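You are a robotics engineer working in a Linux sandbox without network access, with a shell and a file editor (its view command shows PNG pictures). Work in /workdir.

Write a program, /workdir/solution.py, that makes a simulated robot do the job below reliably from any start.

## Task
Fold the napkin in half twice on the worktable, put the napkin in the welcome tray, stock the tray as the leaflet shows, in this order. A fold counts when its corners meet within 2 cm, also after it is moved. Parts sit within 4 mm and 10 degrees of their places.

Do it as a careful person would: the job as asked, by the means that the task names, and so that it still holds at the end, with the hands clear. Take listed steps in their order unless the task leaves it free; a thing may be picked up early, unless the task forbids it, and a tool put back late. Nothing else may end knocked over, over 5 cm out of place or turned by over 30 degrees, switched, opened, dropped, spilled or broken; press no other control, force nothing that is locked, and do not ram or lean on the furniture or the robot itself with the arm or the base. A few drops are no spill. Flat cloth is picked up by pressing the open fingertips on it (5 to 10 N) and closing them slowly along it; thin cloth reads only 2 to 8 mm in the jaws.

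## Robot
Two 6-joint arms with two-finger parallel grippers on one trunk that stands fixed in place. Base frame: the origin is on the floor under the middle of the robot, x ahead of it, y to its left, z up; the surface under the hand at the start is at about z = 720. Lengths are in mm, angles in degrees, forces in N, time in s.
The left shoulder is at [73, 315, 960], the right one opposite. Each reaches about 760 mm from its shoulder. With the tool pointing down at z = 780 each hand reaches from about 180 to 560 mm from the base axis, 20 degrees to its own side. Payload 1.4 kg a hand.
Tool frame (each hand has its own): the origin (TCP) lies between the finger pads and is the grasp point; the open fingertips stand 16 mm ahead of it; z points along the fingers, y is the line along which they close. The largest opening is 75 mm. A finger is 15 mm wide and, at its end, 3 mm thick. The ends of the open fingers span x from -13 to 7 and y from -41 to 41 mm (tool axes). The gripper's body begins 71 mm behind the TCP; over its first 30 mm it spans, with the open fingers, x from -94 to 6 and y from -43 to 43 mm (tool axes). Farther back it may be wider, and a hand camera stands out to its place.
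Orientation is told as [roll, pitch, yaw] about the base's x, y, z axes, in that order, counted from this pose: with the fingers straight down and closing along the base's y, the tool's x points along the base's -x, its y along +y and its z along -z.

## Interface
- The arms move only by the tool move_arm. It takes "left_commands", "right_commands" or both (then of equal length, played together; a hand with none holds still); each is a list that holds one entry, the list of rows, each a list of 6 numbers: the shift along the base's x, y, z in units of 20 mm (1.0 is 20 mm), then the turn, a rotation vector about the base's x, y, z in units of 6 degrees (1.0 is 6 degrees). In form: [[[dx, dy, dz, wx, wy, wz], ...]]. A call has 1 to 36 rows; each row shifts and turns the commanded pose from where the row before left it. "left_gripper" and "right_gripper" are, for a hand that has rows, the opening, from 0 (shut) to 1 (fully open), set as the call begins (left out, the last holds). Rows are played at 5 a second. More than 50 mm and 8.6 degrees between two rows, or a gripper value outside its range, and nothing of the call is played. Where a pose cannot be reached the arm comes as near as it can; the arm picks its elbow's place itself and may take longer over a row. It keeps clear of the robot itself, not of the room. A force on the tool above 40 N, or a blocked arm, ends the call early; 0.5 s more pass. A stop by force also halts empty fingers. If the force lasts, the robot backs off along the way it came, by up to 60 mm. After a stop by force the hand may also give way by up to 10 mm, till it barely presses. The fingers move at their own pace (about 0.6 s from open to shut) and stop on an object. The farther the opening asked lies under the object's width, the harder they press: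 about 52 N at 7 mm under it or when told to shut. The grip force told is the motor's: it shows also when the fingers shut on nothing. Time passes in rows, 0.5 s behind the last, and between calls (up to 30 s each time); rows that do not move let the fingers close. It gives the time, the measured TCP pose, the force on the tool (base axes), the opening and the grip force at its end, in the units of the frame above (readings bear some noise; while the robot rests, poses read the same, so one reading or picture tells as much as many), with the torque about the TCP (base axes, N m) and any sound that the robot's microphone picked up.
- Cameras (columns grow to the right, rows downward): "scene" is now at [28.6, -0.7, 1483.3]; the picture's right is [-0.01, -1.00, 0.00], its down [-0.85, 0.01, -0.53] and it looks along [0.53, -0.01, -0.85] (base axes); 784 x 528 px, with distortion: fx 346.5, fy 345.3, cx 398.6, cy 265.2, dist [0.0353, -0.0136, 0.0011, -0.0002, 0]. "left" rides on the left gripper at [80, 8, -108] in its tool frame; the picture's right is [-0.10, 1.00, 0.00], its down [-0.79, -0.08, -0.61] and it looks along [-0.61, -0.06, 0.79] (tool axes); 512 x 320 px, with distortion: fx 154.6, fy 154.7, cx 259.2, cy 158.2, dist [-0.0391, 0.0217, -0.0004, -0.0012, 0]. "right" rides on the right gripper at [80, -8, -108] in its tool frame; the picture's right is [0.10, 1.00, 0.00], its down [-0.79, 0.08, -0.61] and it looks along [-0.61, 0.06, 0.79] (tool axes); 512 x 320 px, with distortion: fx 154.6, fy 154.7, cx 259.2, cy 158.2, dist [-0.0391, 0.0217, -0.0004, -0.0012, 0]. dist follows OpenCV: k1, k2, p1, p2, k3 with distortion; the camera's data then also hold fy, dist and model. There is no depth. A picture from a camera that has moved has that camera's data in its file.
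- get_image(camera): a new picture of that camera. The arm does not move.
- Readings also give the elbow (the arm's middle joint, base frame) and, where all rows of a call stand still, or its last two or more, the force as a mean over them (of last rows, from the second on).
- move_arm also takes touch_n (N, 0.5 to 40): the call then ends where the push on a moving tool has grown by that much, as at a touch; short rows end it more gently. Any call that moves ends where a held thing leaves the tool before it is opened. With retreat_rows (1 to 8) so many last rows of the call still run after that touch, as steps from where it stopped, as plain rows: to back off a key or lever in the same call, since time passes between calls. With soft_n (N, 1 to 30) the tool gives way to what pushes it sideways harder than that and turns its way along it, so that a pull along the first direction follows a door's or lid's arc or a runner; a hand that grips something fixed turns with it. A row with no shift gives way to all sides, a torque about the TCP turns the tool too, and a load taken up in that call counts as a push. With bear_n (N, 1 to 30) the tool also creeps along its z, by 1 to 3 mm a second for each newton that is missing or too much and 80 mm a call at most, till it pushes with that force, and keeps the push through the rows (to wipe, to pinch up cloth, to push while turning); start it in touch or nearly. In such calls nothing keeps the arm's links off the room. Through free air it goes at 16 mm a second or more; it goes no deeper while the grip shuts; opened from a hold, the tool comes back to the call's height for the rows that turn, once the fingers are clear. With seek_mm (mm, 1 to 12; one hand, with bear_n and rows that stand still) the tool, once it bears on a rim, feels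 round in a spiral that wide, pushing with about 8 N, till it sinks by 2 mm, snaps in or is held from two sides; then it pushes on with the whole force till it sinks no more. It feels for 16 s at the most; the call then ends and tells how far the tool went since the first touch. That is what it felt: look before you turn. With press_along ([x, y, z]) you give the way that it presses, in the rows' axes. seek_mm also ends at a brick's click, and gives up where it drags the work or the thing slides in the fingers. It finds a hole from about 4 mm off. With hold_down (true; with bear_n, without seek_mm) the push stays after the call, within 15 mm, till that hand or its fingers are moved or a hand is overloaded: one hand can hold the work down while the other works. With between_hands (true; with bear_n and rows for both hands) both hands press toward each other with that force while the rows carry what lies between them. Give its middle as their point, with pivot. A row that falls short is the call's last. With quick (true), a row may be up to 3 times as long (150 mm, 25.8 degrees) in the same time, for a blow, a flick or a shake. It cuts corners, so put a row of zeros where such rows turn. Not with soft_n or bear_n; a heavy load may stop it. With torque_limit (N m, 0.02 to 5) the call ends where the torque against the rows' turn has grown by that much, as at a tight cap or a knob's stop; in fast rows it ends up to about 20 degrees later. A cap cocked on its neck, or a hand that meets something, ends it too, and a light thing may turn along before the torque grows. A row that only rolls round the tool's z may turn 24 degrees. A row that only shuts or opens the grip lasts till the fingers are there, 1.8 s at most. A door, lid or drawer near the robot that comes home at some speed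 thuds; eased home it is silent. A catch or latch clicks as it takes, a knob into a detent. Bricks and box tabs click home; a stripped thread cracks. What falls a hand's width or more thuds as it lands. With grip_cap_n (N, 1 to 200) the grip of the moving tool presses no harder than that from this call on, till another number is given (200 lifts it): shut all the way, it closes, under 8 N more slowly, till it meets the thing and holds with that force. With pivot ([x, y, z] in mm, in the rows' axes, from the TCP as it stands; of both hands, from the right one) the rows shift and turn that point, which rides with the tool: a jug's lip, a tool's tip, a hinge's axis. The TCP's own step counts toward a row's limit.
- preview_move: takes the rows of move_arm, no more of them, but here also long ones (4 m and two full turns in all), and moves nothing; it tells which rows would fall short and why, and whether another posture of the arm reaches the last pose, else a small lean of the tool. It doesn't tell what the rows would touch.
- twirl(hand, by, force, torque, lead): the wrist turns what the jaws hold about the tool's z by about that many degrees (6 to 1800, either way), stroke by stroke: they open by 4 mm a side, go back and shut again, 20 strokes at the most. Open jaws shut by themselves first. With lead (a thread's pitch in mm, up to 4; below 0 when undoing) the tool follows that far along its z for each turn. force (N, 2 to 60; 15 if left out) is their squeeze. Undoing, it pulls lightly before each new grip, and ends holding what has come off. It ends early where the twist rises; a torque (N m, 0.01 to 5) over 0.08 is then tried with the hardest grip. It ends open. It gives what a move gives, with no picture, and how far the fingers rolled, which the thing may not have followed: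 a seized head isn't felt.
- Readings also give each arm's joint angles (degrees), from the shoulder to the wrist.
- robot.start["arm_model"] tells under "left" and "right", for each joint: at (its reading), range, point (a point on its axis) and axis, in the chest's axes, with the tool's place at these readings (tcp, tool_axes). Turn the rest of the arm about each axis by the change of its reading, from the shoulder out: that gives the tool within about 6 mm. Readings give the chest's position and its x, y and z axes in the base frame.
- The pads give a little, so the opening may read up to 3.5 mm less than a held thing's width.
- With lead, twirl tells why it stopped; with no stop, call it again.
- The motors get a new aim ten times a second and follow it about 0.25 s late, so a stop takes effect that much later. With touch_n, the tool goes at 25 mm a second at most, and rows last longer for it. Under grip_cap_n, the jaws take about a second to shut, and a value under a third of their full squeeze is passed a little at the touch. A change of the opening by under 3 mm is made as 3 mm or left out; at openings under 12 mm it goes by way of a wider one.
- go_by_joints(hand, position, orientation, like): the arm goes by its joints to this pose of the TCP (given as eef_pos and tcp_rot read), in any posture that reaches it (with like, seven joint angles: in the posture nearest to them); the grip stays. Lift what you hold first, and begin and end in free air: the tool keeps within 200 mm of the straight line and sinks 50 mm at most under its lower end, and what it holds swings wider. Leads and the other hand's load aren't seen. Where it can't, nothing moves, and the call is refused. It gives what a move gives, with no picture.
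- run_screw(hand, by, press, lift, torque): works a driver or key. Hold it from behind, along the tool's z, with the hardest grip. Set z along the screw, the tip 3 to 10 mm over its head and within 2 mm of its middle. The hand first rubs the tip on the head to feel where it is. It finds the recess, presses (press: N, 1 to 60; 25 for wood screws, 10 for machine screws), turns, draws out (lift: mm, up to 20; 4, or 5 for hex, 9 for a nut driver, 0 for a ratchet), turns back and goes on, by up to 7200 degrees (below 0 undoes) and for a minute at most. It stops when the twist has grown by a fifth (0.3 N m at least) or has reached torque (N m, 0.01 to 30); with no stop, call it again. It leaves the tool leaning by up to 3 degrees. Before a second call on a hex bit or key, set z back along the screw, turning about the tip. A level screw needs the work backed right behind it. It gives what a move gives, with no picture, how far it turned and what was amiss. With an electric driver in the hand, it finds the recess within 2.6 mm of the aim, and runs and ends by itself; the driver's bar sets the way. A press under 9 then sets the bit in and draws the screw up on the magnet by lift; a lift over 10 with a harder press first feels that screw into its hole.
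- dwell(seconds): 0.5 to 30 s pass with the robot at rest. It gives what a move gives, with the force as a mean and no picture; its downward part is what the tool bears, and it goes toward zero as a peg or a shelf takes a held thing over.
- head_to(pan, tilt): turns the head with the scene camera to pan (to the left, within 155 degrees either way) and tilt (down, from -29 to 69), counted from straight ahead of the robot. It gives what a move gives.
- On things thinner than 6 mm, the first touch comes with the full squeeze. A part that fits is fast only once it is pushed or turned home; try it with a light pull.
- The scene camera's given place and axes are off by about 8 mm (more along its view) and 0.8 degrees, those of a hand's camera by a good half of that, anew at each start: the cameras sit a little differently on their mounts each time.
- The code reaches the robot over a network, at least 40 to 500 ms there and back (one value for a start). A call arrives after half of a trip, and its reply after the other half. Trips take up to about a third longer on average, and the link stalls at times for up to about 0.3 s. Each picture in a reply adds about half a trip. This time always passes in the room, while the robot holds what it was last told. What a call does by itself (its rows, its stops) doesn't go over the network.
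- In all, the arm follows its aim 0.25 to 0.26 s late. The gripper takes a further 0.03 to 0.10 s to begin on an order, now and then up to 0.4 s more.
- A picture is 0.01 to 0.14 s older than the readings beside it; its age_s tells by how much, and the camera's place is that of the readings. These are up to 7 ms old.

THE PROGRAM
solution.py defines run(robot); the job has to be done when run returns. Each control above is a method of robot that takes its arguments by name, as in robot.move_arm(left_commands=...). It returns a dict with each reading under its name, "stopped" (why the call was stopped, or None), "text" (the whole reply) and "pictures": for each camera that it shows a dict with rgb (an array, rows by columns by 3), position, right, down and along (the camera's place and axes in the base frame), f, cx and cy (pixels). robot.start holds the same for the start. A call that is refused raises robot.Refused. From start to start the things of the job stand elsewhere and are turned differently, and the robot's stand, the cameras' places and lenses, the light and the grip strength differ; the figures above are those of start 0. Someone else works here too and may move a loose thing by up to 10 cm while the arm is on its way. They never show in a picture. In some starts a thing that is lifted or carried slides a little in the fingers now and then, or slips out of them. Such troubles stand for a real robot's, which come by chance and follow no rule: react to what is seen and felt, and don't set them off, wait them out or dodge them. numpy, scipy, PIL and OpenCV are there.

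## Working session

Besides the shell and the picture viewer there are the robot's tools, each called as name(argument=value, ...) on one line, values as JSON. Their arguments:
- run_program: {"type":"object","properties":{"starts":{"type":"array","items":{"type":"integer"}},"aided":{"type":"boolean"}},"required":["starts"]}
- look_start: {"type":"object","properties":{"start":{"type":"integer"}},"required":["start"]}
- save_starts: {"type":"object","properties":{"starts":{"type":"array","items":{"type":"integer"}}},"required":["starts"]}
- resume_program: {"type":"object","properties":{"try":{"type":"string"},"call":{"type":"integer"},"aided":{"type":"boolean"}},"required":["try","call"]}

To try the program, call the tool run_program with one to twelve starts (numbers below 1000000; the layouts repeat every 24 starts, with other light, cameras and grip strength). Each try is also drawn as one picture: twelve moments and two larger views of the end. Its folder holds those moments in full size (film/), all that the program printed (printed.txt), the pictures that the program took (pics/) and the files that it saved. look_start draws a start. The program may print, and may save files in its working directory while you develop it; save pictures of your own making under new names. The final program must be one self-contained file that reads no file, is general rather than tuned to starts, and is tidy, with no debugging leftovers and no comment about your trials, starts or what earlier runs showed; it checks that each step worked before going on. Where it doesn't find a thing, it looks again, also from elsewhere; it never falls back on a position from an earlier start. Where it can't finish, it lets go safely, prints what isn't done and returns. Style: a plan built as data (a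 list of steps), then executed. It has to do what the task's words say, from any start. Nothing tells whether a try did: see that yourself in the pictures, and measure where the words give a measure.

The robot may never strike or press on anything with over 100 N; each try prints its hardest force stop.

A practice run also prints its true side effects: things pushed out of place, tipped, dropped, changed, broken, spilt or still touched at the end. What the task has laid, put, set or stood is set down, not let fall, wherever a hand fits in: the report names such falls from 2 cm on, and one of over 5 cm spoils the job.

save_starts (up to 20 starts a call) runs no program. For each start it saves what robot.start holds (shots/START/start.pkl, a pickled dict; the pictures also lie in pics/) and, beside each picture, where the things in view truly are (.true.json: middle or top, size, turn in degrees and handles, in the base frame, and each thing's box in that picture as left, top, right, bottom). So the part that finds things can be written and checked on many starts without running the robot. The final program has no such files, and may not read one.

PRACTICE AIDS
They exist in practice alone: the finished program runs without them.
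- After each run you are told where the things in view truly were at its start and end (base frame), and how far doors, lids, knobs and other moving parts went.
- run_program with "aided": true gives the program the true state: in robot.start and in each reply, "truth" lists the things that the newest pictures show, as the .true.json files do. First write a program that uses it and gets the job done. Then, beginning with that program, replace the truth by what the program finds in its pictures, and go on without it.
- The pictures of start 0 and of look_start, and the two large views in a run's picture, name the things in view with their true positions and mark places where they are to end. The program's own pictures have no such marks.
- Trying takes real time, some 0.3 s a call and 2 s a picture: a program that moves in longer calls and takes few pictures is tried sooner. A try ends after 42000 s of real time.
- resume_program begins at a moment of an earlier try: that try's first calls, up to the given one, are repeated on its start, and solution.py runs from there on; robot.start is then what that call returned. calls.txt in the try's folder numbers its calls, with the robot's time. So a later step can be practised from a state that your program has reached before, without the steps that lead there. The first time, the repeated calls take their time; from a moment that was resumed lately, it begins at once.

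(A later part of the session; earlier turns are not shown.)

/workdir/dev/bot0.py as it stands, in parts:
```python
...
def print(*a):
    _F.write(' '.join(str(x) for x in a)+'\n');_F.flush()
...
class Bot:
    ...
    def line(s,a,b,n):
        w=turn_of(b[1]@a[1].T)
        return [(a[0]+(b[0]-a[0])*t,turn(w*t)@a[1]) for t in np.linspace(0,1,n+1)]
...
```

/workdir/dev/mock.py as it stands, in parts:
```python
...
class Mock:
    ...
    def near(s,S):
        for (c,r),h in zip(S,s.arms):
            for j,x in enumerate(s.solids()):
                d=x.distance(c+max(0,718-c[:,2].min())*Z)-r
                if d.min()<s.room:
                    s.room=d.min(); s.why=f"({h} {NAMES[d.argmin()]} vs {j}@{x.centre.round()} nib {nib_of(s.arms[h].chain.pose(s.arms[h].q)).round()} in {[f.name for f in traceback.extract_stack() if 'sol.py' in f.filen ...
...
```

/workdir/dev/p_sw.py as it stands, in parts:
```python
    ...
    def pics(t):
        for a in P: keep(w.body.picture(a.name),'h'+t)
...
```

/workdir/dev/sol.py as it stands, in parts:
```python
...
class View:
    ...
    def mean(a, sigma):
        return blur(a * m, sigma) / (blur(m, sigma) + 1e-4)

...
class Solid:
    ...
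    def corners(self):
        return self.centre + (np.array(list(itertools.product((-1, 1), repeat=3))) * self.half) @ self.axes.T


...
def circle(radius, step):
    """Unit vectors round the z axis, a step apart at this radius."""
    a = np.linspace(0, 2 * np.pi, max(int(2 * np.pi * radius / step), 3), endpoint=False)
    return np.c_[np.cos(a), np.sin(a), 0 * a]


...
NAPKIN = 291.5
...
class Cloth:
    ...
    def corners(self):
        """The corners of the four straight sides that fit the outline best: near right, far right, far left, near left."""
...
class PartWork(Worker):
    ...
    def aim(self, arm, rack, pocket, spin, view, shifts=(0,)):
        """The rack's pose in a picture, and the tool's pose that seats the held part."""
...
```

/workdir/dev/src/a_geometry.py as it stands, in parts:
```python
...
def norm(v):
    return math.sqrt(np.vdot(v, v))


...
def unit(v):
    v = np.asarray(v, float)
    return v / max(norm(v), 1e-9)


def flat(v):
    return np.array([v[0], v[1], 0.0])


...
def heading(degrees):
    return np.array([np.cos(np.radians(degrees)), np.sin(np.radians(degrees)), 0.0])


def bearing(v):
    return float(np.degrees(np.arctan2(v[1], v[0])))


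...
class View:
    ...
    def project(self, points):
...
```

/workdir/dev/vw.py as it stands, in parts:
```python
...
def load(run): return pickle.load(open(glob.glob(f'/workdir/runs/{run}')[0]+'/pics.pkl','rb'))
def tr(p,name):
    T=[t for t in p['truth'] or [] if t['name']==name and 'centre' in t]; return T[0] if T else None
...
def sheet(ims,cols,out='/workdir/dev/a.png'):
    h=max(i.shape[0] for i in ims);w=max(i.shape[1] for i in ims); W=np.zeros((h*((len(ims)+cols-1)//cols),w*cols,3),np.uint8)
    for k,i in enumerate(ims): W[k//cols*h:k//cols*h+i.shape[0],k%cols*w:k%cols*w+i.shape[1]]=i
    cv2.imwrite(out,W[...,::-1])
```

View /workdir/dev/a.png

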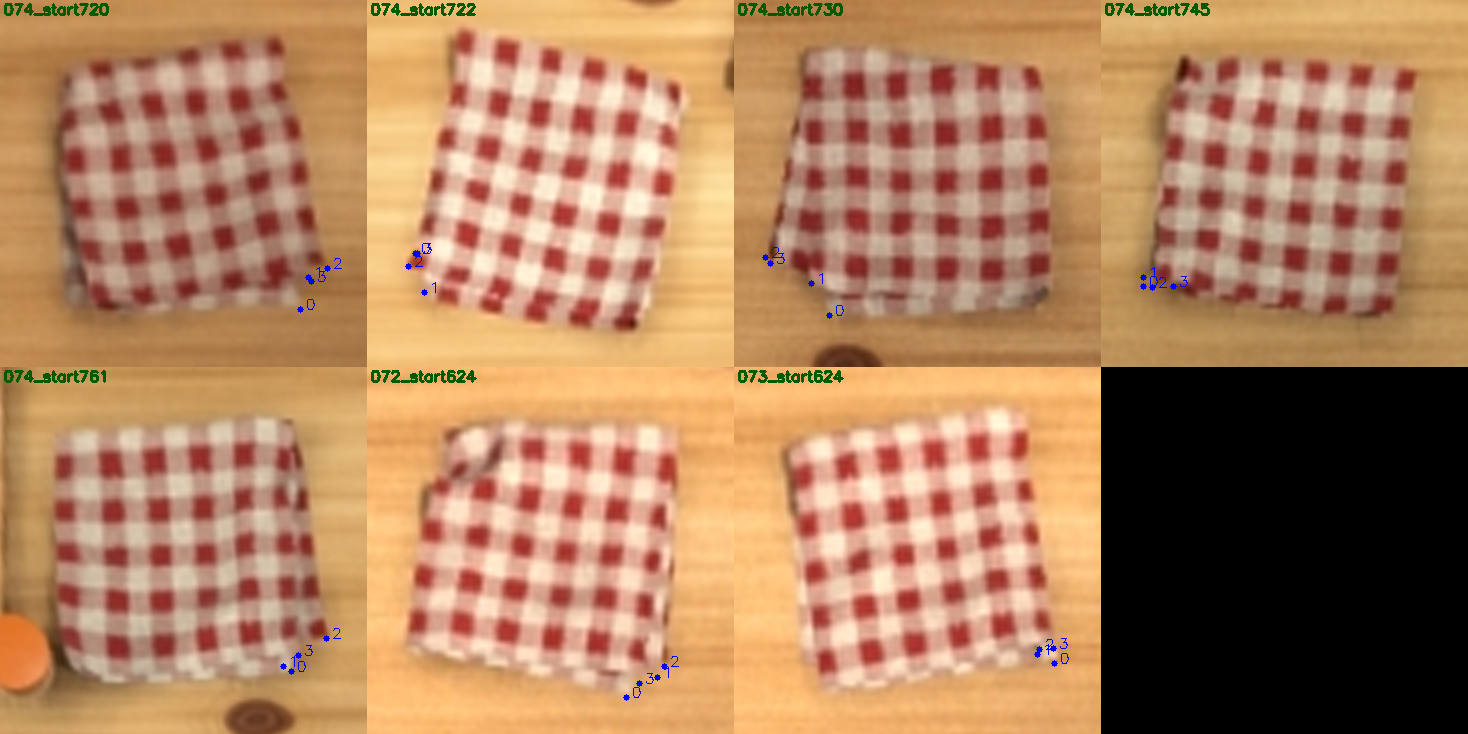

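```bash
cd /workdir/dev; cat > t111.py <<'E'
from vw import *
import sys,os
np.set_printoptions(precision=0,suppress=True,linewidth=220)
def oc(p): return np.array(tr(p,'napkin')['own_corners'],float)
def analyse(r,S,flat_,pk,pin):
    a=oc(S); b=oc(pk)
    D=np.linalg.norm(a[:,None]-a,axis=-1)+1e3*np.eye(4); near=np.argsort(a[:,0])[:2]; far=np.argsort(a[:,0])[2:]
    if flat_ is None: up=None
    else: up=set(np.argsort(oc(flat_)[:,0])[:2])
    if up is None or not (len(up&set(near))==1): up={near[a[near,2].argmax()],far[a[far,2].argmax()]}; q='?'
    else: q=''
    L=[[i for i in far if i in up][0],[i for i in far if i not in up][0],[i for i in near if i not in up][0],[i for i in near if i in up][0]]
    hem=np.sign((a.mean(0)-S['cloth'].middle)[1])
    c=pk['cloth'].corners(); u=unit(flat(c[0]-c[1]+c[3]-c[2])); v=np.cross(u,Z); v*=np.sign(v[1])*hem
    A=np.array([u,v,Z]); e=(b[L]-b[L[0]])@A.T
    su=unit(flat(a[far].mean(0)-a[near].mean(0))); sv=np.cross(Z,su)*hem
    s=[(a[L[1]]-a[L[0]])@np.array([su,sv]).T,(a[L[2]]-a[L[3]])@np.array([-su,sv]).T]
    off=[round((p.point-a.mean(0))@su) for p in sorted(pin,key=lambda p:p.point[1]*hem)] if pin else None
    top=(e[2]+e[3]-e[1]-e[0])/2
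    print(r,'hem',int(hem),'yaw',round(bearing(su)),q,'op',[p.opening for p in sorted(pin,key=lambda p:p.point[1]*hem)],'aim(closed,hem)',off,'| strip in-out far',s[0],'near',s[1],'| packet in-out bot',e[1][:2],'top',(e[2]-e[3])[:2],'| top-bot outer',e[3][:2],'inner',(e[2]-e[1])[:2],'area',round(pk['cloth'].area/NAPKIN**2,2))
for r in sys.argv[1:]:
  for d in sorted(glob.glob(f'/workdir/runs/{r}*')):
    if not os.path.exists(d+'/pics.pkl'): continue
    try: Pp=pickle.load(open(d+'/pics.pkl','rb'))
    except Exception as e: print(d,e); continue
    S=F=None
    for p in Pp:
        w=p.get('what')
        if w=='spread': F=p
        if w=='swivel': S=p
        if w=='fold2' and S is not None and 'pinches' in S: analyse(d[-12:],S,F,p,S['pinches'])
E
python t111.py 065 067 072 073 074 076 077 078 079 080 2>&1 | cut -c1-260
```

```text
067_start624 hem -1 yaw -18  op [72, 72] aim(closed,hem) [5, 6] | strip in-out far [-4. -1.] near [ 3. -2.] | packet in-out bot [ 4. -1.] top [-3.  3.] | top-bot outer [ 13. -26.] inner [  6. -22.] area 0.24
067_start624 hem -1 yaw -18  op [72, 72] aim(closed,hem) [7, 4] | strip in-out far [ 3. -9.] near [-0.  1.] | packet in-out bot [ 25. -19.] top [ 27. -23.] | top-bot outer [ 17. -13.] inner [ 19. -17.] area 0.27
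067_start626 hem 1 yaw 24  op [72, 72] aim(closed,hem) [3, 1] | strip in-out far [-2.  5.] near [ 5. -4.] | packet in-out bot [21.  8.] top [-16.   5.] | top-bot outer [71. 14.] inner [34. 11.] area 0.24
067_start626 hem 1 yaw 26  op [72, 72] aim(closed,hem) [0, 5] | strip in-out far [-8.  4.] near [ 15. -12.] | packet in-out bot [ 5. -4.] top [15. -8.] | top-bot outer [  6. -17.] inner [ 16. -21.] area 0.26
067_start634 hem 1 yaw 21  op [72, 72] aim(closed,hem) [-2, 0] | strip in-out far [-0. -3.] near [8. 4.] | packet in-out bot [ 6. -3.] top [12. -2.] | top-bot outer [  7. -12.] inner [ 13. -11.] area 0.25
067_start634 hem 1 yaw 21  op [72, 72] aim(closed,hem) [2, -1] | strip in-out far [ 8. -6.] near [-7.  1.] | packet in-out bot [68.  3.] top [-1.  2.] | top-bot outer [47. 38.] inner [-22.  37.] area 0.26
067_start649 hem 1 yaw 31  op [72, 72] aim(closed,hem) [2, -2] | strip in-out far [ 12. -12.] near [-2.  1.] | packet in-out bot [ 24. -25.] top [10. -5.] | top-bot outer [ 7. -1.] inner [-6. 20.] area 0.25
067_start651 hem 1 yaw 14  op [72, 72] aim(closed,hem) [0, 0] | strip in-out far [ 0. -2.] near [ 5. -3.] | packet in-out bot [ 7. -5.] top [12. -5.] | top-bot outer [  7. -11.] inner [ 12. -11.] area 0.26
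067_start653 hem -1 yaw -16  op [72, 72] aim(closed,hem) [4, 0] | strip in-out far [ 3. -8.] near [-5. -6.] | packet in-out bot [-0.  3.] top [-3. -6.] | top-bot outer [21. 15.] inner [19.  6.] area 0.27
067_start657 hem -1 yaw -12  op [72, 72] aim(closed,hem) [-11, -3] | strip in-out far [ 2. -9.] near [-2. 10.] | packet in-out bot [ 7. -6.] top [-4.  4.] | top-bot outer [ 12. -25.] inner [  1. -15.] area 0.25
072_start624 hem -1 yaw -18 ? op [72, 72] aim(closed,hem) [5, 6] | strip in-out far [4. 1.] near [ 3. -2.] | packet in-out bot [-6.  3.] top [ 8. -7.] | top-bot outer [  6. -10.] inner [ 21. -21.] area 0.26
073_start624 hem -1 yaw -18 ? op [44, 72] aim(closed,hem) [5, 6] | strip in-out far [4. 1.] near [ 3. -2.] | packet in-out bot [-3.  1.] top [6. 0.] | top-bot outer [-0.  9.] inner [9. 8.] area 0.26
074_start720 hem -1 yaw -15  op [44, 72] aim(closed,hem) [4, 0] | strip in-out far [11. -6.] near [-2. -1.] | packet in-out bot [19. -6.] top [ 5. -9.] | top-bot outer [-3. 11.] inner [-16.   8.] area 0.26
074_start722 hem 1 yaw 22  op [44, 72] aim(closed,hem) [1, 0] | strip in-out far [-3.  2.] near [ 4. -9.] | packet in-out bot [1. 1.] top [ 14. -13.] | top-bot outer [11.  3.] inner [ 24. -10.] area 0.26
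074_start730 hem 1 yaw 31  op [44, 72] aim(closed,hem) [-3, -2] | strip in-out far [ 2. -1.] near [ 2. -1.] | packet in-out bot [ 4. -3.] top [ 13. -11.] | top-bot outer [ 18. -29.] inner [ 28. -37.] area 0.27
074_start745 hem 1 yaw 14  op [44, 60] aim(closed,hem) [5, 0] | strip in-out far [ 5. -3.] near [-3.  4.] | packet in-out bot [  43. -198.] top [  12. -191.] | top-bot outer [ 12. -17.] inner [-18. -10.] area 0.35
074_start745 hem 1 yaw 14  op [44, 60] aim(closed,hem) [-1, 0] | strip in-out far [1. 4.] near [ 0. -5.] | packet in-out bot [ 6. -1.] top [  1. -13.] | top-bot outer [ 8. -6.] inner [  3. -18.] area 0.24
074_start747 hem 1 yaw 11  op [44, 60] aim(closed,hem) [3, 1] | strip in-out far [0. 1.] near [1. 1.] | packet in-out bot [  72. -185.] top [  85. -209.] | top-bot outer [-26.  20.] inner [-13.  -4.] area 0.36
074_start747 hem 1 yaw 9  op [44, 60] aim(closed,hem) [3, 2] | strip in-out far [2. 1.] near [-0.  2.] | packet in-out bot [ 45. -67.] top [ 61. -60.] | top-bot outer [-19.   1.] inner [-4.  8.] area 0.27
074_start761 hem -1 yaw -27  op [44, 60] aim(closed,hem) [6, 4] | strip in-out far [-2.  4.] near [-1. -0.] | packet in-out bot [ 17. -27.] top [ 8. -6.] | top-bot outer [ 14. -16.] inner [4. 5.] area 0.27
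```

```bash
cd /workdir/runs; for d in 074_start720 074_start722 074_start730 074_start745 074_start761 073_start624; do echo == $d; awk '/PLAN 2|VARIANT/{f=1} f&&/look|pressed|shut|lifted|grip|PLAN|NOTE|HANG|MID/{print} /SEE fold2/{f=0}' $d/log.txt | cut -c1-250 | head -11; done
```

```text
== 074_start720
[92 219s 667r] PLAN 2 0 0 [(array([491., 120., 720.]), -107, 35, 44), (array([459.,  15., 720.]), 73, 35, 72)]
[95 229s 677r]   look left fit 0.82 innov [-1.6 -1.8  0.8] [-0.2  0.7  0.1] resid [-0. -0. -0.] at [485.5 120.1 804.2] [-106.2   34.3   -1.1] mount [-0.  -3.3 -2. ] 0.90
[96 229s 678r]   look right fit 0.86 innov [-0.2  0.1 -0.3] [-0.2  0.1 -0.1] resid [-0.   0.   0.1] at [452.5   8.3 798.9] [73.  33.9  0.5] mount [-0.2 -4.1 -5.8] 0.94
[99 234s 694r]    pressed l open 43.9 sq 0.2 off [ 0.   2.3 -2.7] F [ 1.5 -1.9 11.7] r open 72.3 sq 0.0 off [-5.  -3.9 -5.9] F [-3.9 -0.1 26.2]
[100 242s 765r]   grip left 2.0 19.4N nib [490.  123.3 716.9] [-104.5   36.6   -0.5] F [-0.5  0.2 12. ] right 6.6 7.2N nib [460.3  12.8 714.1] [72.8 35.9  0.5] F [-3.7 -1.  24.3]
[100 242s 765r]    shut l open 2.0 sq 19.4 off [-0.6  3.1 -3.1] F [-0.5  0.2 12. ] r open 6.6 sq 7.2 off [ 1.1 -2.6 -5.9] F [-3.7 -1.  24.3]
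[101 244s 781r]    lifted l open 2.0 sq 18.8 off [ 1.2 -4.1 24.8] F [ 0.6 -0.5 -1.7] r open 2.6 sq 52.2 off [-3.4 -0.7 24.1] F [ 0.5 -0.3 -3. ]
[105 252s 841r] HANG 2 [24, 20, 19, 24, 40, 6] [44. 67. 77. 67.]
[107 260s 901r]   grip left 30.0 0.0N nib [468.7  54.  728. ] [-82.  39. -15.] F [-3.2  1.   1.1] right 29.7 0.0N nib [469.2 -52.6 733.9] [82.4 39.6 14.5] F [-0.3  1.3 -0.1]
== 074_start722
[89 240s 758r] PLAN 2 0 0 [(array([461.,  93., 720.]), -68, 40, 72), (array([502.,  -9., 720.]), 112, 30, 44)]
[92 252s 768r]   look left fit 0.63 innov [ 0.2  8.  -0.1] [ 0.8 -0.9  0.2] resid [0.1 1.1 0.2] at [454.  101.4 798.4] [-67.8  37.7   0.2] mount [  8.8  -1.6 -10.5] 0.98
[93 252s 770r]   look right fit 0.63 innov [-0.5 -2.7  1.3] [-0.2  0.6 -0.3] resid [-0.  -0.4 -0.1] at [499.9 -12.8 804.1] [110.4  29.4   1.5] mount [ 2.1 -5.9 -3.9] 0.97
[98 262s 788r]    pressed l open 71.6 sq 0.1 off [-2.3  3.4 -3.2] F [-5.5 -0.2 25.9] r open 43.9 sq 0.1 off [-1.7 -3.  -0.1] F [-5.5 -1.7 13.5]
[99 271s 861r]   grip left 4.3 16.6N nib [469.1  98.9 716.4] [-67.2  42.3  -0.2] F [-1.5 -0.4 22.5] right 6.5 18.0N nib [502.6 -10.8 720.1] [112.2  30.   -0.3] F [-4.7 -1.  13.7]
[99 271s 861r]    shut l open 4.3 sq 16.6 off [ 7.8  5.8 -3.6] F [-1.5 -0.4 22.5] r open 6.5 sq 18.0 off [ 0.2 -1.9  0.1] F [-4.7 -1.  13.7]
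[100 273s 881r]    lifted l open 3.2 sq 9.4 off [-5.2 -5.3 28.4] F [ 0.6  0.7 -2.6] r open 1.4 sq 56.5 off [-6.2  0.5 19.9] F [-1.7 -0.1 -1.2]
[104 281s 935r] HANG 2 [18, 20, 21, 8, 13, 21] [65. 52. 68. 66.]
[106 289s 994r]   grip left 30.2 0.2N nib [522.8  53.4 734. ] [-77.6  40.6 -19.8] F [-9.1  1.6  1.6] right 29.5 0.0N nib [522.1 -54.6 730.4] [84.1 33.4 12.4] F [-7.  -2.4  2.5]
== 074_start730
[111 314s 976r] PLAN 2 0 0 [(array([462.,  36., 720.]), -59, 35, 72), (array([519., -60., 720.]), 121, 35, 44)]
[114 326s 989r]   look left fit 0.75 innov [ 0.3 -2.5  6.8] [0.3 1.5 0. ] resid [ 0.2 -0.2  0.6] at [454.7  39.1 804.5] [-58.1  33.2  -2. ] mount [ 8.4  1.3 -6.6] 0.92
[115 326s 991r]   look right fit 0.41 innov [-19.6  13.9  -1.1] [-0.1 -2.3  0.5] resid [-19.6  13.9  -1.1] at [520.5 -62.7 805.8] [120.2  34.1  -0. ] mount [-0.3  2.1 -4.7] 0.93
[120 337s 1010r]    pressed l open 71.6 sq 0.0 off [-4.1  3.1 -4.4] F [-3.5  1.1 28. ] r open 43.9 sq 0.6 off [-1.5 -1.  -5.9] F [-1.2  1.1 10.2]
[121 343s 1048r]   grip left 2.5 58.5N nib [466.8  38.9 715.4] [-58.3  36.4   0.2] F [-3.5  1.9 24.6] right 2.1 51.8N nib [517.1 -62.5 713.8] [119.6  36.9   0.4] F [ 1.3  1.2 11.8]
[121 343s 1048r]    shut l open 2.5 sq 58.5 off [ 4.6  2.9 -4.6] F [-3.5  1.9 24.6] r open 2.1 sq 51.8 off [-1.7 -2.7 -6.2] F [ 1.3  1.2 11.8]
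[122 345s 1066r]    lifted l open 2.5 sq 59.1 off [-4.5 -2.  27.7] F [ 0.2 -0.9 -3.3] r open 2.1 sq 51.9 off [-2.1  4.3 20.2] F [ 1.8  0.6 -2.1]
[126 354s 1137r] HANG 2 [32, 8, 45, 44, 50, 37] [48. 71. 81. 78.]
[128 363s 1199r]   grip left 29.6 0.0N nib [487.   48.  733.6] [-83.9  38.6 -12.7] F [ 1.1 -0.1 -0.4] right 29.6 0.1N nib [484.6 -51.8 724.9] [82.3 37.9 14.7] F [-5.5 -0.7  0.7]
== 074_start745
[141 350s 1120r] PLAN 2 0 0 [(array([443., -19., 720.]), -73, 40, 60), (array([ 475., -126.,  720.]), 107, 30, 44)]
[144 363s 1132r]   look left fit 0.82 innov [ 0.1  1.3 -0.4] [-0.3  0.2  0.5] resid [-0.1  0.1 -0.1] at [436.4  -9.3 801.6] [-72.2  39.3  -0.9] mount [  6.    6.1 -11. ] 0.94
[145 363s 1133r]   look right fit 0.75 innov [-1.3 -1.4  0. ] [-0.1 -0.5 -0.1] resid [-0. -0.  0.] at [ 470.2 -126.8  801.8] [106.9  28.9   0.1] mount [ 5.8 -2.4  0.2] 0.97
[150 372s 1158r]    pressed l open 60.0 sq 0.0 off [-3.   5.6 -7.4] F [-1.6  0.4 27.4] r open 44.5 sq 0.3 off [ 3.  -2.   0.2] F [-4.6  0.5 12.3]
[151 380s 1238r]   grip left 10.3 52.8N nib [442.7 -15.4 714.1] [-72.9  42.   -0.8] F [-0.9  0.8 24.5] right 1.9 15.9N nib [ 478.3 -128.5  720.5] [105.8  31.2   0.1] F [-1.6  0.2 12.1]
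[151 380s 1238r]    shut l open 10.3 sq 52.8 off [ 0.   3.9 -5.9] F [-0.9  0.8 24.5] r open 1.9 sq 15.9 off [ 3.5 -2.8  0.5] F [-1.6  0.2 12.1]
[152 382s 1260r]    lifted l open 9.9 sq 50.9 off [-0.1  2.2 25.2] F [-0.9  0.  -2.2] r open 1.9 sq 15.8 off [-4.3  0.8 20.4] F [ 5.1  0.6 -2.9]
[156 388s 1310r] HANG 2 [22, 30, 187, 196, 178, 205] [-19.  -8.  48.  63.]
[158 397s 1367r]   grip left 29.6 0.1N nib [467.8 -24.7 732.4] [-74.   37.3 -25.7] F [ 1.4 -0.9 -1.2] right 29.6 0.1N nib [ 468.3 -134.7  728.7] [79.1 28.  23. ] F [-7.4  0.2  1.5]
[274 716s 2477r] PLAN 2 0 0 [(array([448., -18., 720.]), -76, 40, 60), (array([ 474., -125.,  720.]), 104, 30, 44)]
[277 728s 2491r]   look left fit 0.76 innov [-0.  -1.2 -0.1] [-0.1  0.1  0.1] resid [-0.1 -0.3 -0.1] at [443.7 -12.  801.3] [-76.2  39.4  -0.2] mount [  6.    6.1 -11. ] 0.94
== 074_start761
[126 302s 957r] PLAN 2 0 0 [(array([459., 171., 720.]), -118, 20, 44), (array([406.,  72., 720.]), 62, 45, 60)]
[129 319s 974r]   look left fit 0.66 innov [-0.6 -1.4  0.9] [ 0.7  0.5 -0.5] resid [ 0.  -0.2  0.1] at [453.3 173.9 804.7] [-118.2   20.1   -0.9] mount [ 7.6 -5.6 -4.7] 0.93
[130 319s 975r]   look right fit 0.76 innov [ 1.  -2.1 -2.5] [0.9 0.3 0.7] resid [ 0.6 -0.6 -1.1] at [399.1  60.5 794.1] [61.  43.2  1.6] mount [ 4.8 -2.2 -5.7] 0.94
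[135 327s 996r]    pressed l open 43.8 sq 0.0 off [-1.3  2.  -0.7] F [-2.  -0.2 12.4] r open 60.1 sq 0.1 off [-3.5 -3.9 -8.5] F [-4.7 -1.2 27. ]
[136 335s 1070r]   grip left 3.6 8.6N nib [461.7 173.  719.3] [-117.6   20.2    0.5] F [-3.7  0.3 13.3] right 9.0 55.4N nib [411.1  70.8 715. ] [60.8 47.3  0.6] F [-2.1 -1.  24.4]
[136 335s 1070r]    shut l open 3.6 sq 8.6 off [ 2.6  1.9 -0.7] F [-3.7  0.3 13.3] r open 9.0 sq 55.4 off [ 4.7 -1.6 -5. ] F [-2.1 -1.  24.4]
[137 337s 1085r]    lifted l open 3.5 sq 7.2 off [-6.8  0.7 22.2] F [-0.7 -0.9 -2.4] r open 8.5 sq 52.1 off [-3.5  0.8 28.4] F [ 0.6 -0.2 -2.7]
[141 344s 1139r] HANG 2 [21, 35, 31, 21, 46, 26] [41. 48. 68. 55.]
[143 351s 1185r]   grip left 29.5 0.1N nib [434.3 246.  726.6] [-82.   18.  -22.1] F [-2.5 -0.2  2. ] right 29.8 0.2N nib [434.6 130.9 734. ] [72.8 42.2 25.6] F [-0.5  0.2  0.7]
== 073_start624
[2 226s 2r] NOTE ('snap', [2.9, 5.8])
[2 226s 3r] PLAN [(array([481., 138., 720.]), -107, 35, 44), (array([449.,  35., 720.]), 73, 35, 72)]
[5 236s 11r]   look left fit 0.79 innov [-2.9 -2.9  1.1] [-0.1  0.4  0.4] resid [-0.1 -0.1 -0. ] at [480.5 139.5 802.6] [-106.1   34.8   -1.4] mount [6.7 1.8 2.9] 0.97
[6 236s 12r]   look right fit 0.76 innov [ 1.3 -2.6 -1.2] [-0.3 -0.2  0.1] resid [ 0.1 -0.1  0.1] at [447.   27.6 798.8] [72.4 34.2  0.7] mount [-8.   0.8  1.6] 0.99
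[12 244s 31r] MID pressed  [[-153, -66, 1], [139, -70, 1], [143, -72, 1], [-149, -69, 4]] l op 43.8 off [-1.   2.  -0.4] [-106.7   34.8   -0.3] F [-3.  -0.5 13.2] r op 72.0 off [-0.2 -4.7 -4. ] [71.6 34.8  1.1] F [-2.  -1.7 26. ]
[15 252s 99r]   grip left 2.2 17.1N nib [482.3 139.6 719.5] [-106.5   34.9   -0.2] F [-4.  -0.3 14.6] right 6.8 8.5N nib [451.4  34.4 715.8] [71.5 36.1  0.5] F [-2.1 -0.2 23.3]
[16 252s 101r] MID shut  [[-109, -86, 1], [114, -71, 1], [115, -72, 2], [-100, -88, 5]] l op 2.2 off [ 0.6  1.8 -0.5] [-106.5   34.9   -0.2] F [-3.7 -1.5 14.6] r op 6.8 off [ 2.7 -0.1 -4.2] [71.5 36.1  0.5] F [-1.9 -0.8 23.3]
[20 255s 123r] MID lifted  [[-113, -85, 1], [109, -76, 1], [109, -76, 2], [-104, -90, 4]] l op 2.0 off [-1.5 -4.2 26.4] [-107.7   35.2    0.3] F [ 1.6  0.1 -1.6] r op 2.8 off [-0.3 -0.7 26.7] [73.4 34.6 -0.1] F [ 0.7  1.1 -2.6]
[27 264s 179r] MID hang  [[-9, -2, 62], [9, 0, 61], [12, -2, 66], [-12, 2, 72]] l op 2.0 off [-211.5 -154.   178.7] [-72.7  39.8 -31.8] F [ 1.1 -0.6  2.4] r op 2.8 off [-178.8 -147.4  183.8] [74.5 40.5 30.5] F [ 1.2  5.4 -0.2]
[31 270s 222r] MID down  [[-4, -5, 1], [0, 5, 1], [2, 4, 1], [2, -4, 7]] l op 2.0 off [ 15.5 -83.3  13. ] [-81.9  39.6 -14.7] F [-6.7 -1.2  3.3] r op 2.8 off [ 46.5 -78.7  15.1] [82.6 39.8 14.5] F [-5.3 -2.5  2.2]
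[34 272s 233r]   grip left 30.0 0.1N nib [468.8  56.  727. ] [-81.6  38.9 -15.2] F [-4.5  0.4  2.2] right 29.8 0.1N nib [469.5 -52.8 735.7] [82.7 39.9 14.5] F [-0.1 -0.3  0. ]
```

```bash
cd /workdir/dev; cat p_f3.py; for d in ../runs/07[6-9]* ../runs/080*; do echo == $d; grep -E "VARIANT|MID|RES" $d/log.txt | cut -c1-230; done
```

```text
import sys; sys.path.insert(0,'/workdir/dev')
from hs import *
from p_lab4 import look_at,closeups
class Enough(Exception): pass
def pinch(w,V,pinches,lift=25.):
    poses=w.approach(pinches); H=max(pinches,key=lambda a:pinches[a].press); C=w.other(H)
    Q=pinches; ac=unit(Q[C].point-Q[H].point); al=np.cross(ac,Z); al*=np.sign(al[0]); A=np.array([al,ac,Z]); o=Q[H].point; O0=(OC()-o)@A.T
    order=sorted(range(4),key=lambda k:(O0[k,0]>0,k not in V['top']))
    def state(tag):
        r=w.body.last; y=H.pose[1][:,1]; y=y*np.sign(y@al); T=np.array(r[H.name+'_ft_torque'])
        log('MID  ',tag,'far tip up by',round(72*y[2],1),'torque',round(T@np.cross(al,Z),2),'F',A@H.force,'at',A@(nib_of(H.pose)-o),'lag',np.degrees(H.lag),H.opening)
    state('hover')
    def mid(tag):
        state(tag)
        if tag=='pressed': return
        w.overview(); STATE['pics'][-1].update(tag='mid',what=tag); D=((OC()-o)@A.T-O0)[order].round().astype(int)
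        log('MID',tag,'near T,B',D[0].tolist(),D[1].tolist(),'far T,B',D[2].tolist(),D[3].tolist(),'H',H.opening,(A@(nib_of(H.pose)-o)).round(),'F',H.force[2],'C',C.opening,(A@(nib_of(C.pose)-Q[C].point)).round())
        keep(H.view_from(H.pose,w.body.picture(H.name)),H.name,what=tag,pose=H.pose,opening=H.opening)
    push=lambda a:-Q[a].press*(Z+P['out']*flat(poses[a][1][:,2]))+(a is H)*V.get('fx',0)*al
    poses[H]=by_nib(nib_of(poses[H]),turn(np.radians(V.get('roll',0))*np.cross(al,Z))@poses[H][1])
    def press(arms): w.body.move({a:[shifted(poses[a],-2*Z)] for a in arms},pace=8,rest=3,push={a:push(a) for a in arms},pressing=True)
    def shut(arms,to=0):
        for _ in range(2):
            if not w.body.grip({a:to for a in arms},rows=int(4+max(a.opening-to for a in arms)/V.get('rate',6)),grip_cap_n=V.get('cap',60))['stopped']: break
    seq=V.get('seq','both')
    if seq=='both': press([H,C]); mid('pressed'); shut([H,C])
    if seq=='closed': press([H,C]); shut([C]); mid('first'); shut([H])
    if seq=='hem': press([H,C]); shut([H]); mid('first'); shut([C])
    if seq=='tent': press([C]); shut([C]); w.body.move({C:[shifted(poses[C],V['h']*Z)]},pace=10); mid('first'); press([H]); shut([H])
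    if seq=='steps':
        press([H,C])
        for k in np.linspace(1,0,V['n']+1)[1:]: w.body.grip({a:k*Q[a].opening for a in Q},rows=2 if k else 6,grip_cap_n=60)
    mid('shut')
    if V.get('until')==1: raise Enough
    w.body.move({a:[w.raised(a,p,lift)] for a,p in poses.items()},pace=15)
    if V.get('until'): mid('lifted'); raise Enough
@guarded
def run(robot):
    V=variant(); P.update(V.get('P',{})); w=resumed(NapkinWork,robot,'/workdir/runs/'+V['pkl']); w.body.call('dwell',seconds=.5); w.stage=2
    def hook(tag,a=None):
        if tag=='plan': STATE['pics'][-1].update(poses=[p.pose for p in a.values()],pinches=list(a.values()))
        if tag=='hang': w.overview(); STATE['pics'][-1].update(tag='mid',what=tag); oc=OC(); log('MID hang',(oc-oc.mean(0)).round().astype(int).tolist())
    sol.HOOK=hook; w.pinch=lambda p:pinch(w,V,p)
    if V.get('until'): w.let_go=w.sink=lambda *a:None
    c=look_at(w,'swivel')
    try: w.fold_again(c)
    except Enough: return
    c=look_at(w,'fold2'); oc=OC(); log('RES',max(gaps()),(oc-at_height(oc.mean(0),720)).round().astype(int).tolist())
== ../runs/076_start720
[0 0s 1r] VARIANT dict(pkl='074_start720/half92.pkl',top=(1,2),until=1)
[12 238s 35r] MID pressed near T,B [1, -1, 0] [1, -1, 0] far T,B [0, 1, 0] [0, 0, 0] H 72.6 [-1. -5. -6.] F 24.0 C 43.9 [ 1.  3. -3.]
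[15 247s 90r] MID shut near T,B [39, -11, 0] [37, -11, 0] far T,B [-34, -6, 0] [-31, -10, 0] H 7.6 [ 0. -2. -6.] F 24.1 C 1.7 [-0.  4. -3.]
[18 249s 106r] MID lifted near T,B [38, -11, 0] [36, -10, 0] far T,B [-49, -22, -1] [-43, -25, 0] H 2.6 [ 1. -1. 25.] F -2.4 C 1.7 [ 1. -5. 24.]
== ../runs/077_start722
[0 0s 716r] VARIANT dict(pkl='074_start722/half89.pkl',top=(2,3),until=1)
[9 261s 740r] MID   hover far tip up by -0.1 torque 0.04 F [-0.4 -0.3  2.1] at [-0.3  0.1 12.9] lag [-0.6  1.3  1.1 -0.9 -0.5  0.4] 71.6
[10 263s 749r] MID   pressed far tip up by -2.0 torque 0.43 F [-5.  -1.9 26.3] at [-1.4 -2.5 -1.7] lag [-1.3  8.1  4.   7.7  7.2 -0.7] 71.6
[11 271s 802r] MID   shut far tip up by -1.4 torque -0.06 F [-2.2 -0.5 24.4] at [ 2.6  0.1 -1.9] lag [-1.3  8.1  4.   7.7  7.2 -0.7] 7.2
[12 271s 806r] MID shut near T,B [41, -5, 0] [41, -7, 0] far T,B [-33, -11, -1] [-30, -12, 0] H 7.2 [ 3.  0. -2.] F 24.4 C 1.8 [ 5.  1. -1.]
== ../runs/078_start722
[0 0s 1r] VARIANT dict(pkl='074_start722/half89.pkl',top=(2,3),until=1,P=dict(ff=27))
[9 260s 24r] MID   hover far tip up by -0.1 torque 0.01 F [-1.6 -2.2  1.5] at [ 0.3 -0.5 12.4] lag [-0.6  1.2 -0.1  1.1  0.4 -0.6] 71.6
[10 263s 37r] MID   pressed far tip up by -2.2 torque 0.31 F [-0.5  1.  30. ] at [-4.7 -7.9 -9.5] lag [-1.5 10.   5.4 14.2  9.1 -0.2] 71.6
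[11 272s 118r] MID   shut far tip up by -1.1 torque 0.09 F [ 0.4  1.9 29.1] at [ 1.4 -8.3 -9.6] lag [-1.5 10.   5.4 14.2  9.1 -0.2] 2.9
[12 272s 123r] MID shut near T,B [41, -7, 1] [32, -3, 1] far T,B [-30, -11, 0] [-29, -13, 0] H 2.9 [  1.  -8. -10.] F 29.1 C 1.8 [5. 3. 0.]
== ../runs/079_start722
[0 0s 1r] VARIANT dict(pkl='074_start722/half89.pkl',top=(2,3),until=1,roll=2)
[10 262s 26r] MID   hover far tip up by 0.2 torque -0.04 F [-0.4  0.6  2.8] at [ 0.1  0.7 11.8] lag [-0.7  1.3  1.1 -0.3 -0.5 -0.9] 71.6
[11 264s 35r] MID   pressed far tip up by 0.2 torque -0.79 F [ 2.4  0.7 26. ] at [-5.6 -2.6 -3.4] lag [-0.7  8.5  4.7 10.7  7.4 -2.6] 71.6
[12 269s 83r] MID   shut far tip up by 2.3 torque 0.02 F [-1.9 -1.1 23.8] at [-4.1  1.1 -4. ] lag [-0.7  8.5  4.7 10.7  7.4 -2.6] 2.5
[13 269s 86r] MID shut near T,B [30, 2, 1] [23, 5, 1] far T,B [-40, -11, 0] [-37, -12, 0] H 2.5 [-4.  1. -4.] F 23.8 C 1.8 [ 6.  4. -1.]
== ../runs/080_start722
[0 0s 1r] VARIANT dict(pkl='074_start722/half89.pkl',top=(2,3),until=1,fx=-5)
[10 262s 25r] MID   hover far tip up by 0.4 torque -0.03 F [-1.   1.2  1.1] at [-0.6  0.5 10.8] lag [-0.6  1.2  0.7 -0.2  0.8 -0.6] 71.6
[11 264s 41r] MID   pressed far tip up by -2.2 torque 0.34 F [ 0.2 -1.6 27.1] at [-7.  -3.1 -7.4] lag [-0.5  8.2  4.3 11.5  4.9 -0.2] 71.6
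[12 273s 128r] MID   shut far tip up by -1.6 torque 0.07 F [ 0.2 -0.7 25. ] at [-4.2  1.4 -4.6] lag [-0.5  8.2  4.3 11.5  4.9 -0.2] 6.5
[13 273s 133r] MID shut near T,B [38, -5, 1] [29, -2, 1] far T,B [-36, -9, -1] [-33, -10, 0] H 6.5 [-4.  1. -5.] F 25.0 C 1.8 [4. 4. 1.]
```

```bash
cd /workdir/dev; cat > t112.py <<'E'
from vw import *
ims=[]
for r in sys.argv[1:]:
    S=[p for p in load(r) if p.get('what')=='spread'][1:11]
    for p in S:
        c=p['cloth'].middle; im=top(p,c,190,1.25,723,f"{r[-3:]} {p['n']} {p['cloth'].area/NAPKIN**2:.2f}")
        for q in p.get('pinches',[]):
            f=lambda k:(int((c[1]+190-k[1])/1.25),int((c[0]+190-k[0])/1.25)); y=heading(q.yaw+90)*q.opening/2; cv2.line(im,f(q.point-y),f(q.point+y),(0,160,0),2)
        ims.append(im)
    ims+=[np.zeros((2,2,3),np.uint8)]*(10-len(S))
sheet(ims,5)
E
python t112.py 074_start724 074_start756
```

```text
(no output)
```

View /workdir/dev/a.png

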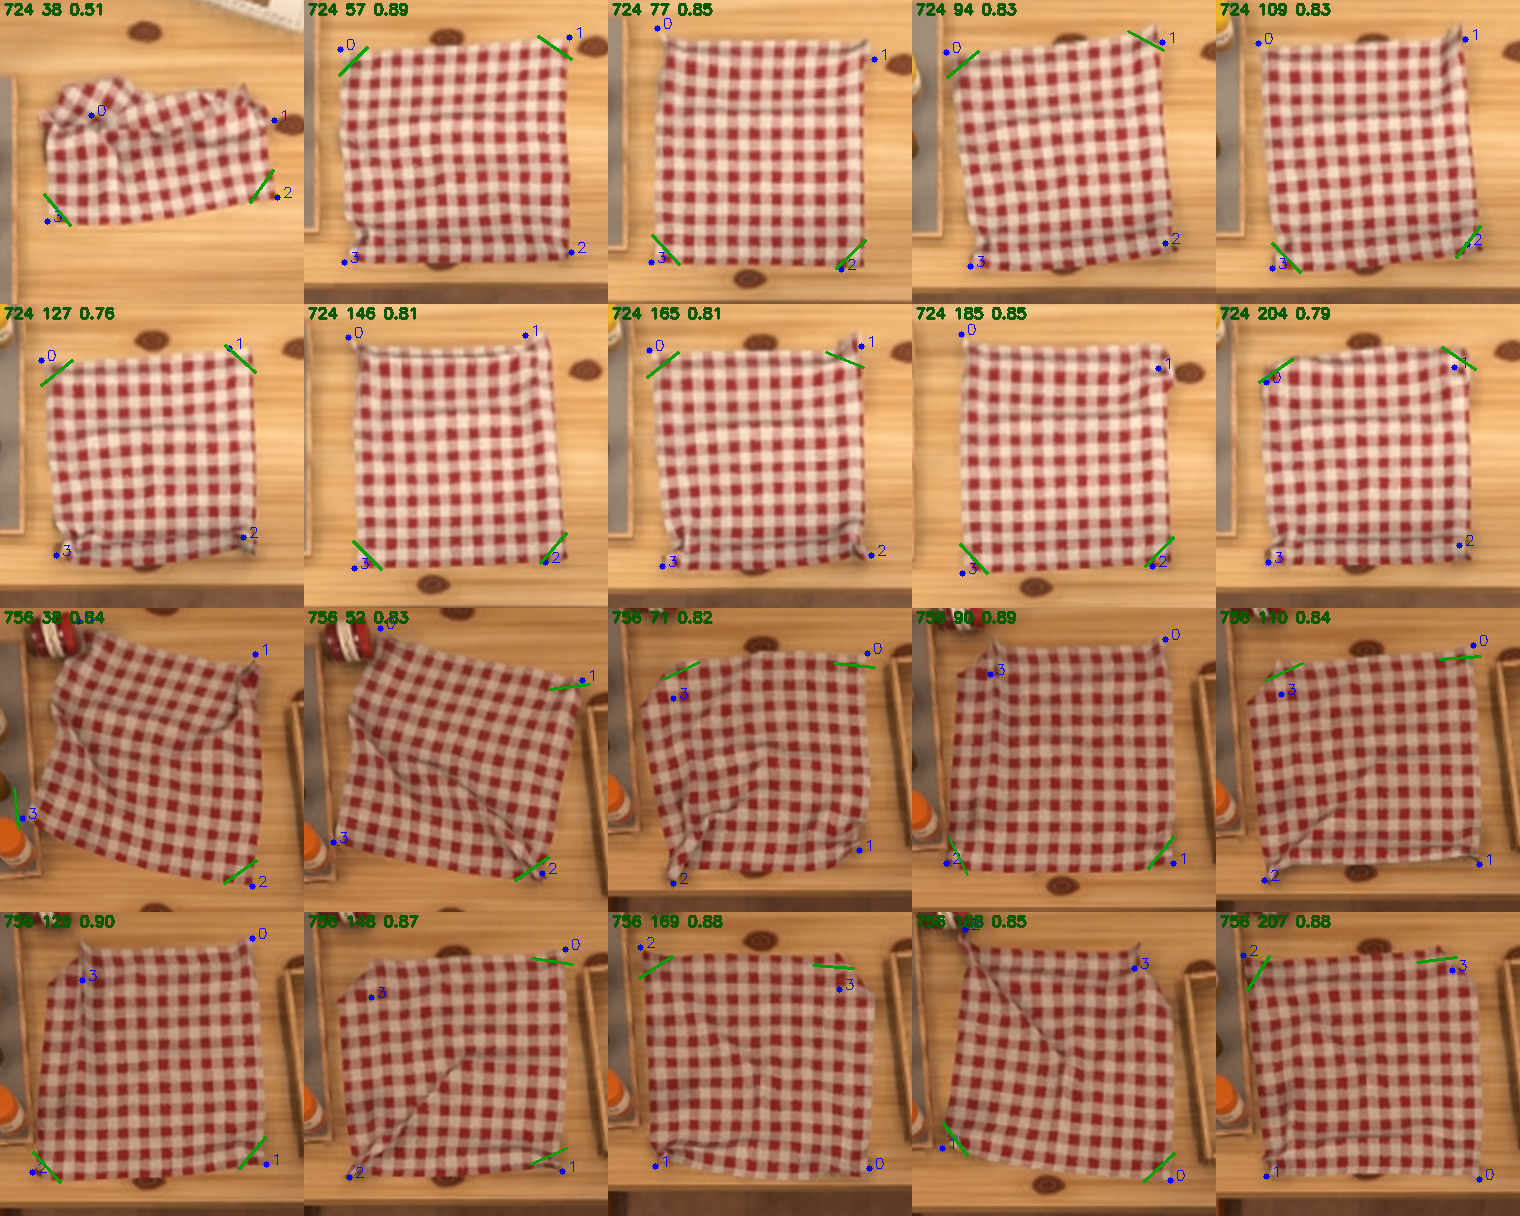

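```bash
cd /workdir/dev; cat > t112.py <<'E'
from vw import *
ims=[]
for a in sys.argv[1:]:
    r,k=a.split(':'); i,j=map(int,k.split('-'))
    S=[p for p in load(r) if p.get('what')=='spread'][i:j]
    for p in S:
        c=p['cloth'].middle; im=top(p,c,190,1.5,723,f"{r[-3:]} {p['n']} {p['cloth'].area/NAPKIN**2:.2f}")
        f=lambda k:(int((c[1]+190-k[1])/1.5),int((c[0]+190-k[0])/1.5))
        for q in p.get('pinches',[]):
            y=heading(q.yaw+90)*q.opening/2; cv2.line(im,f(q.point-y),f(q.point+y),(0,160,0),2)
        for g in p['grips']: cv2.circle(im,f(g),5,(0,0,0),1)
        ims.append(im)
sheet(ims,6)
E
python t112.py 074_start749:1-13 074_start745:2-5 074_start730:1-4 074_start761:1-4 074_start747:1-4 074_start752:3-7 074_start720:1-3
```

```text
(no output)
```

View /workdir/dev/a.png

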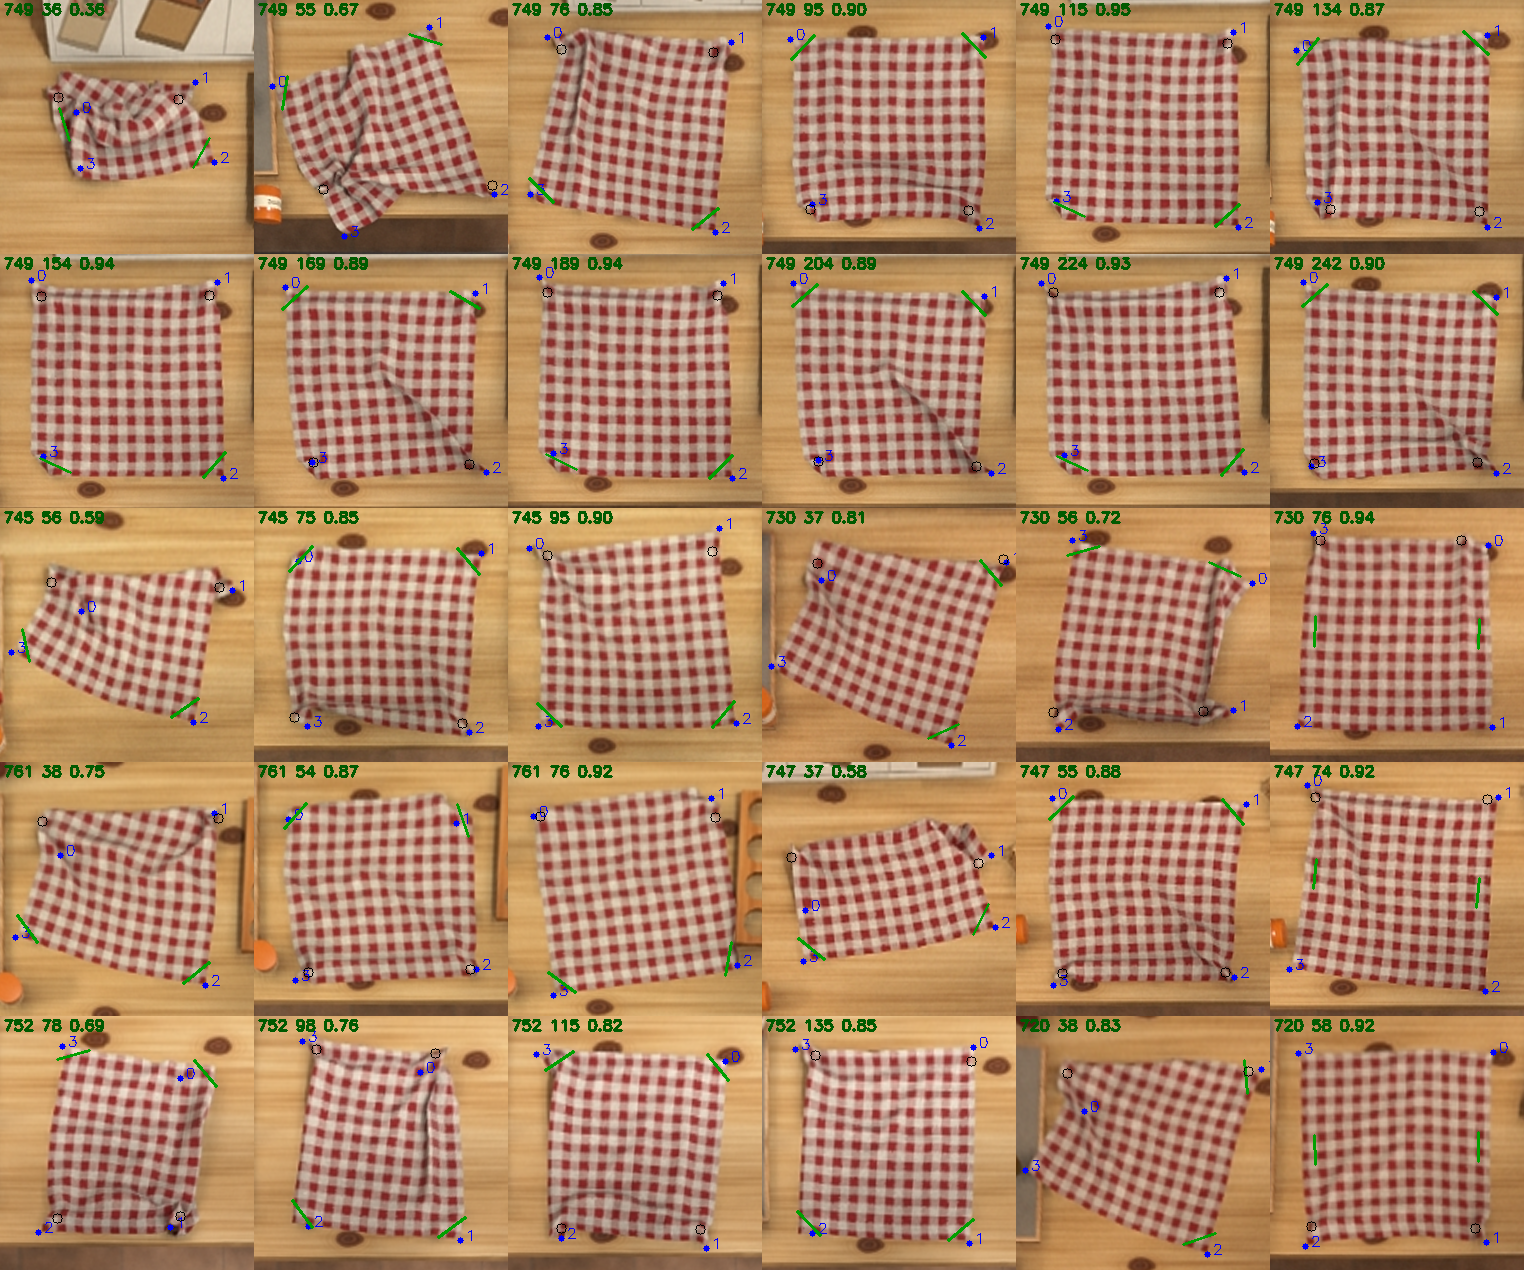

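```bash
cd /workdir/dev; cat > t113.py <<'E'
from vw import *
ims=[]
for r in sys.argv[1:]:
    for p in load(r):
        if p.get('about')=='packet':
            t=tr(p,'napkin')
            if not t: continue
            oc=np.array(t['own_corners'],float); v=p['view']; uv=v.project(oc)
            if np.ptp(oc,axis=0).max()>60: continue
            c=v.project(oc.mean(0)); K=3.5; M=np.array([[K,0,190-K*c[0]],[0,K,170-K*c[1]]])
            im=cv2.warpAffine(v.rgb,M,(380,300),flags=cv2.INTER_CUBIC)
            for i,q in enumerate(uv): q=(M@np.r_[q,1]).astype(int); cv2.circle(im,tuple(q),2,(0,0,255),-1); cv2.putText(im,f'{i}',(q[0]+4,q[1]),0,.45,(0,0,255),1)
            cv2.putText(im,r[-3:]+' z '+str((oc[:,2]-720).astype(int)),(3,14),0,.5,(0,90,0),2); ims.append(im)
sheet(ims[:16],4)
E
python t113.py 074_start720 074_start722 074_start730 074_start745 074_start761 067_start651 067_start634 067_start653
```

```text
(no output)
```

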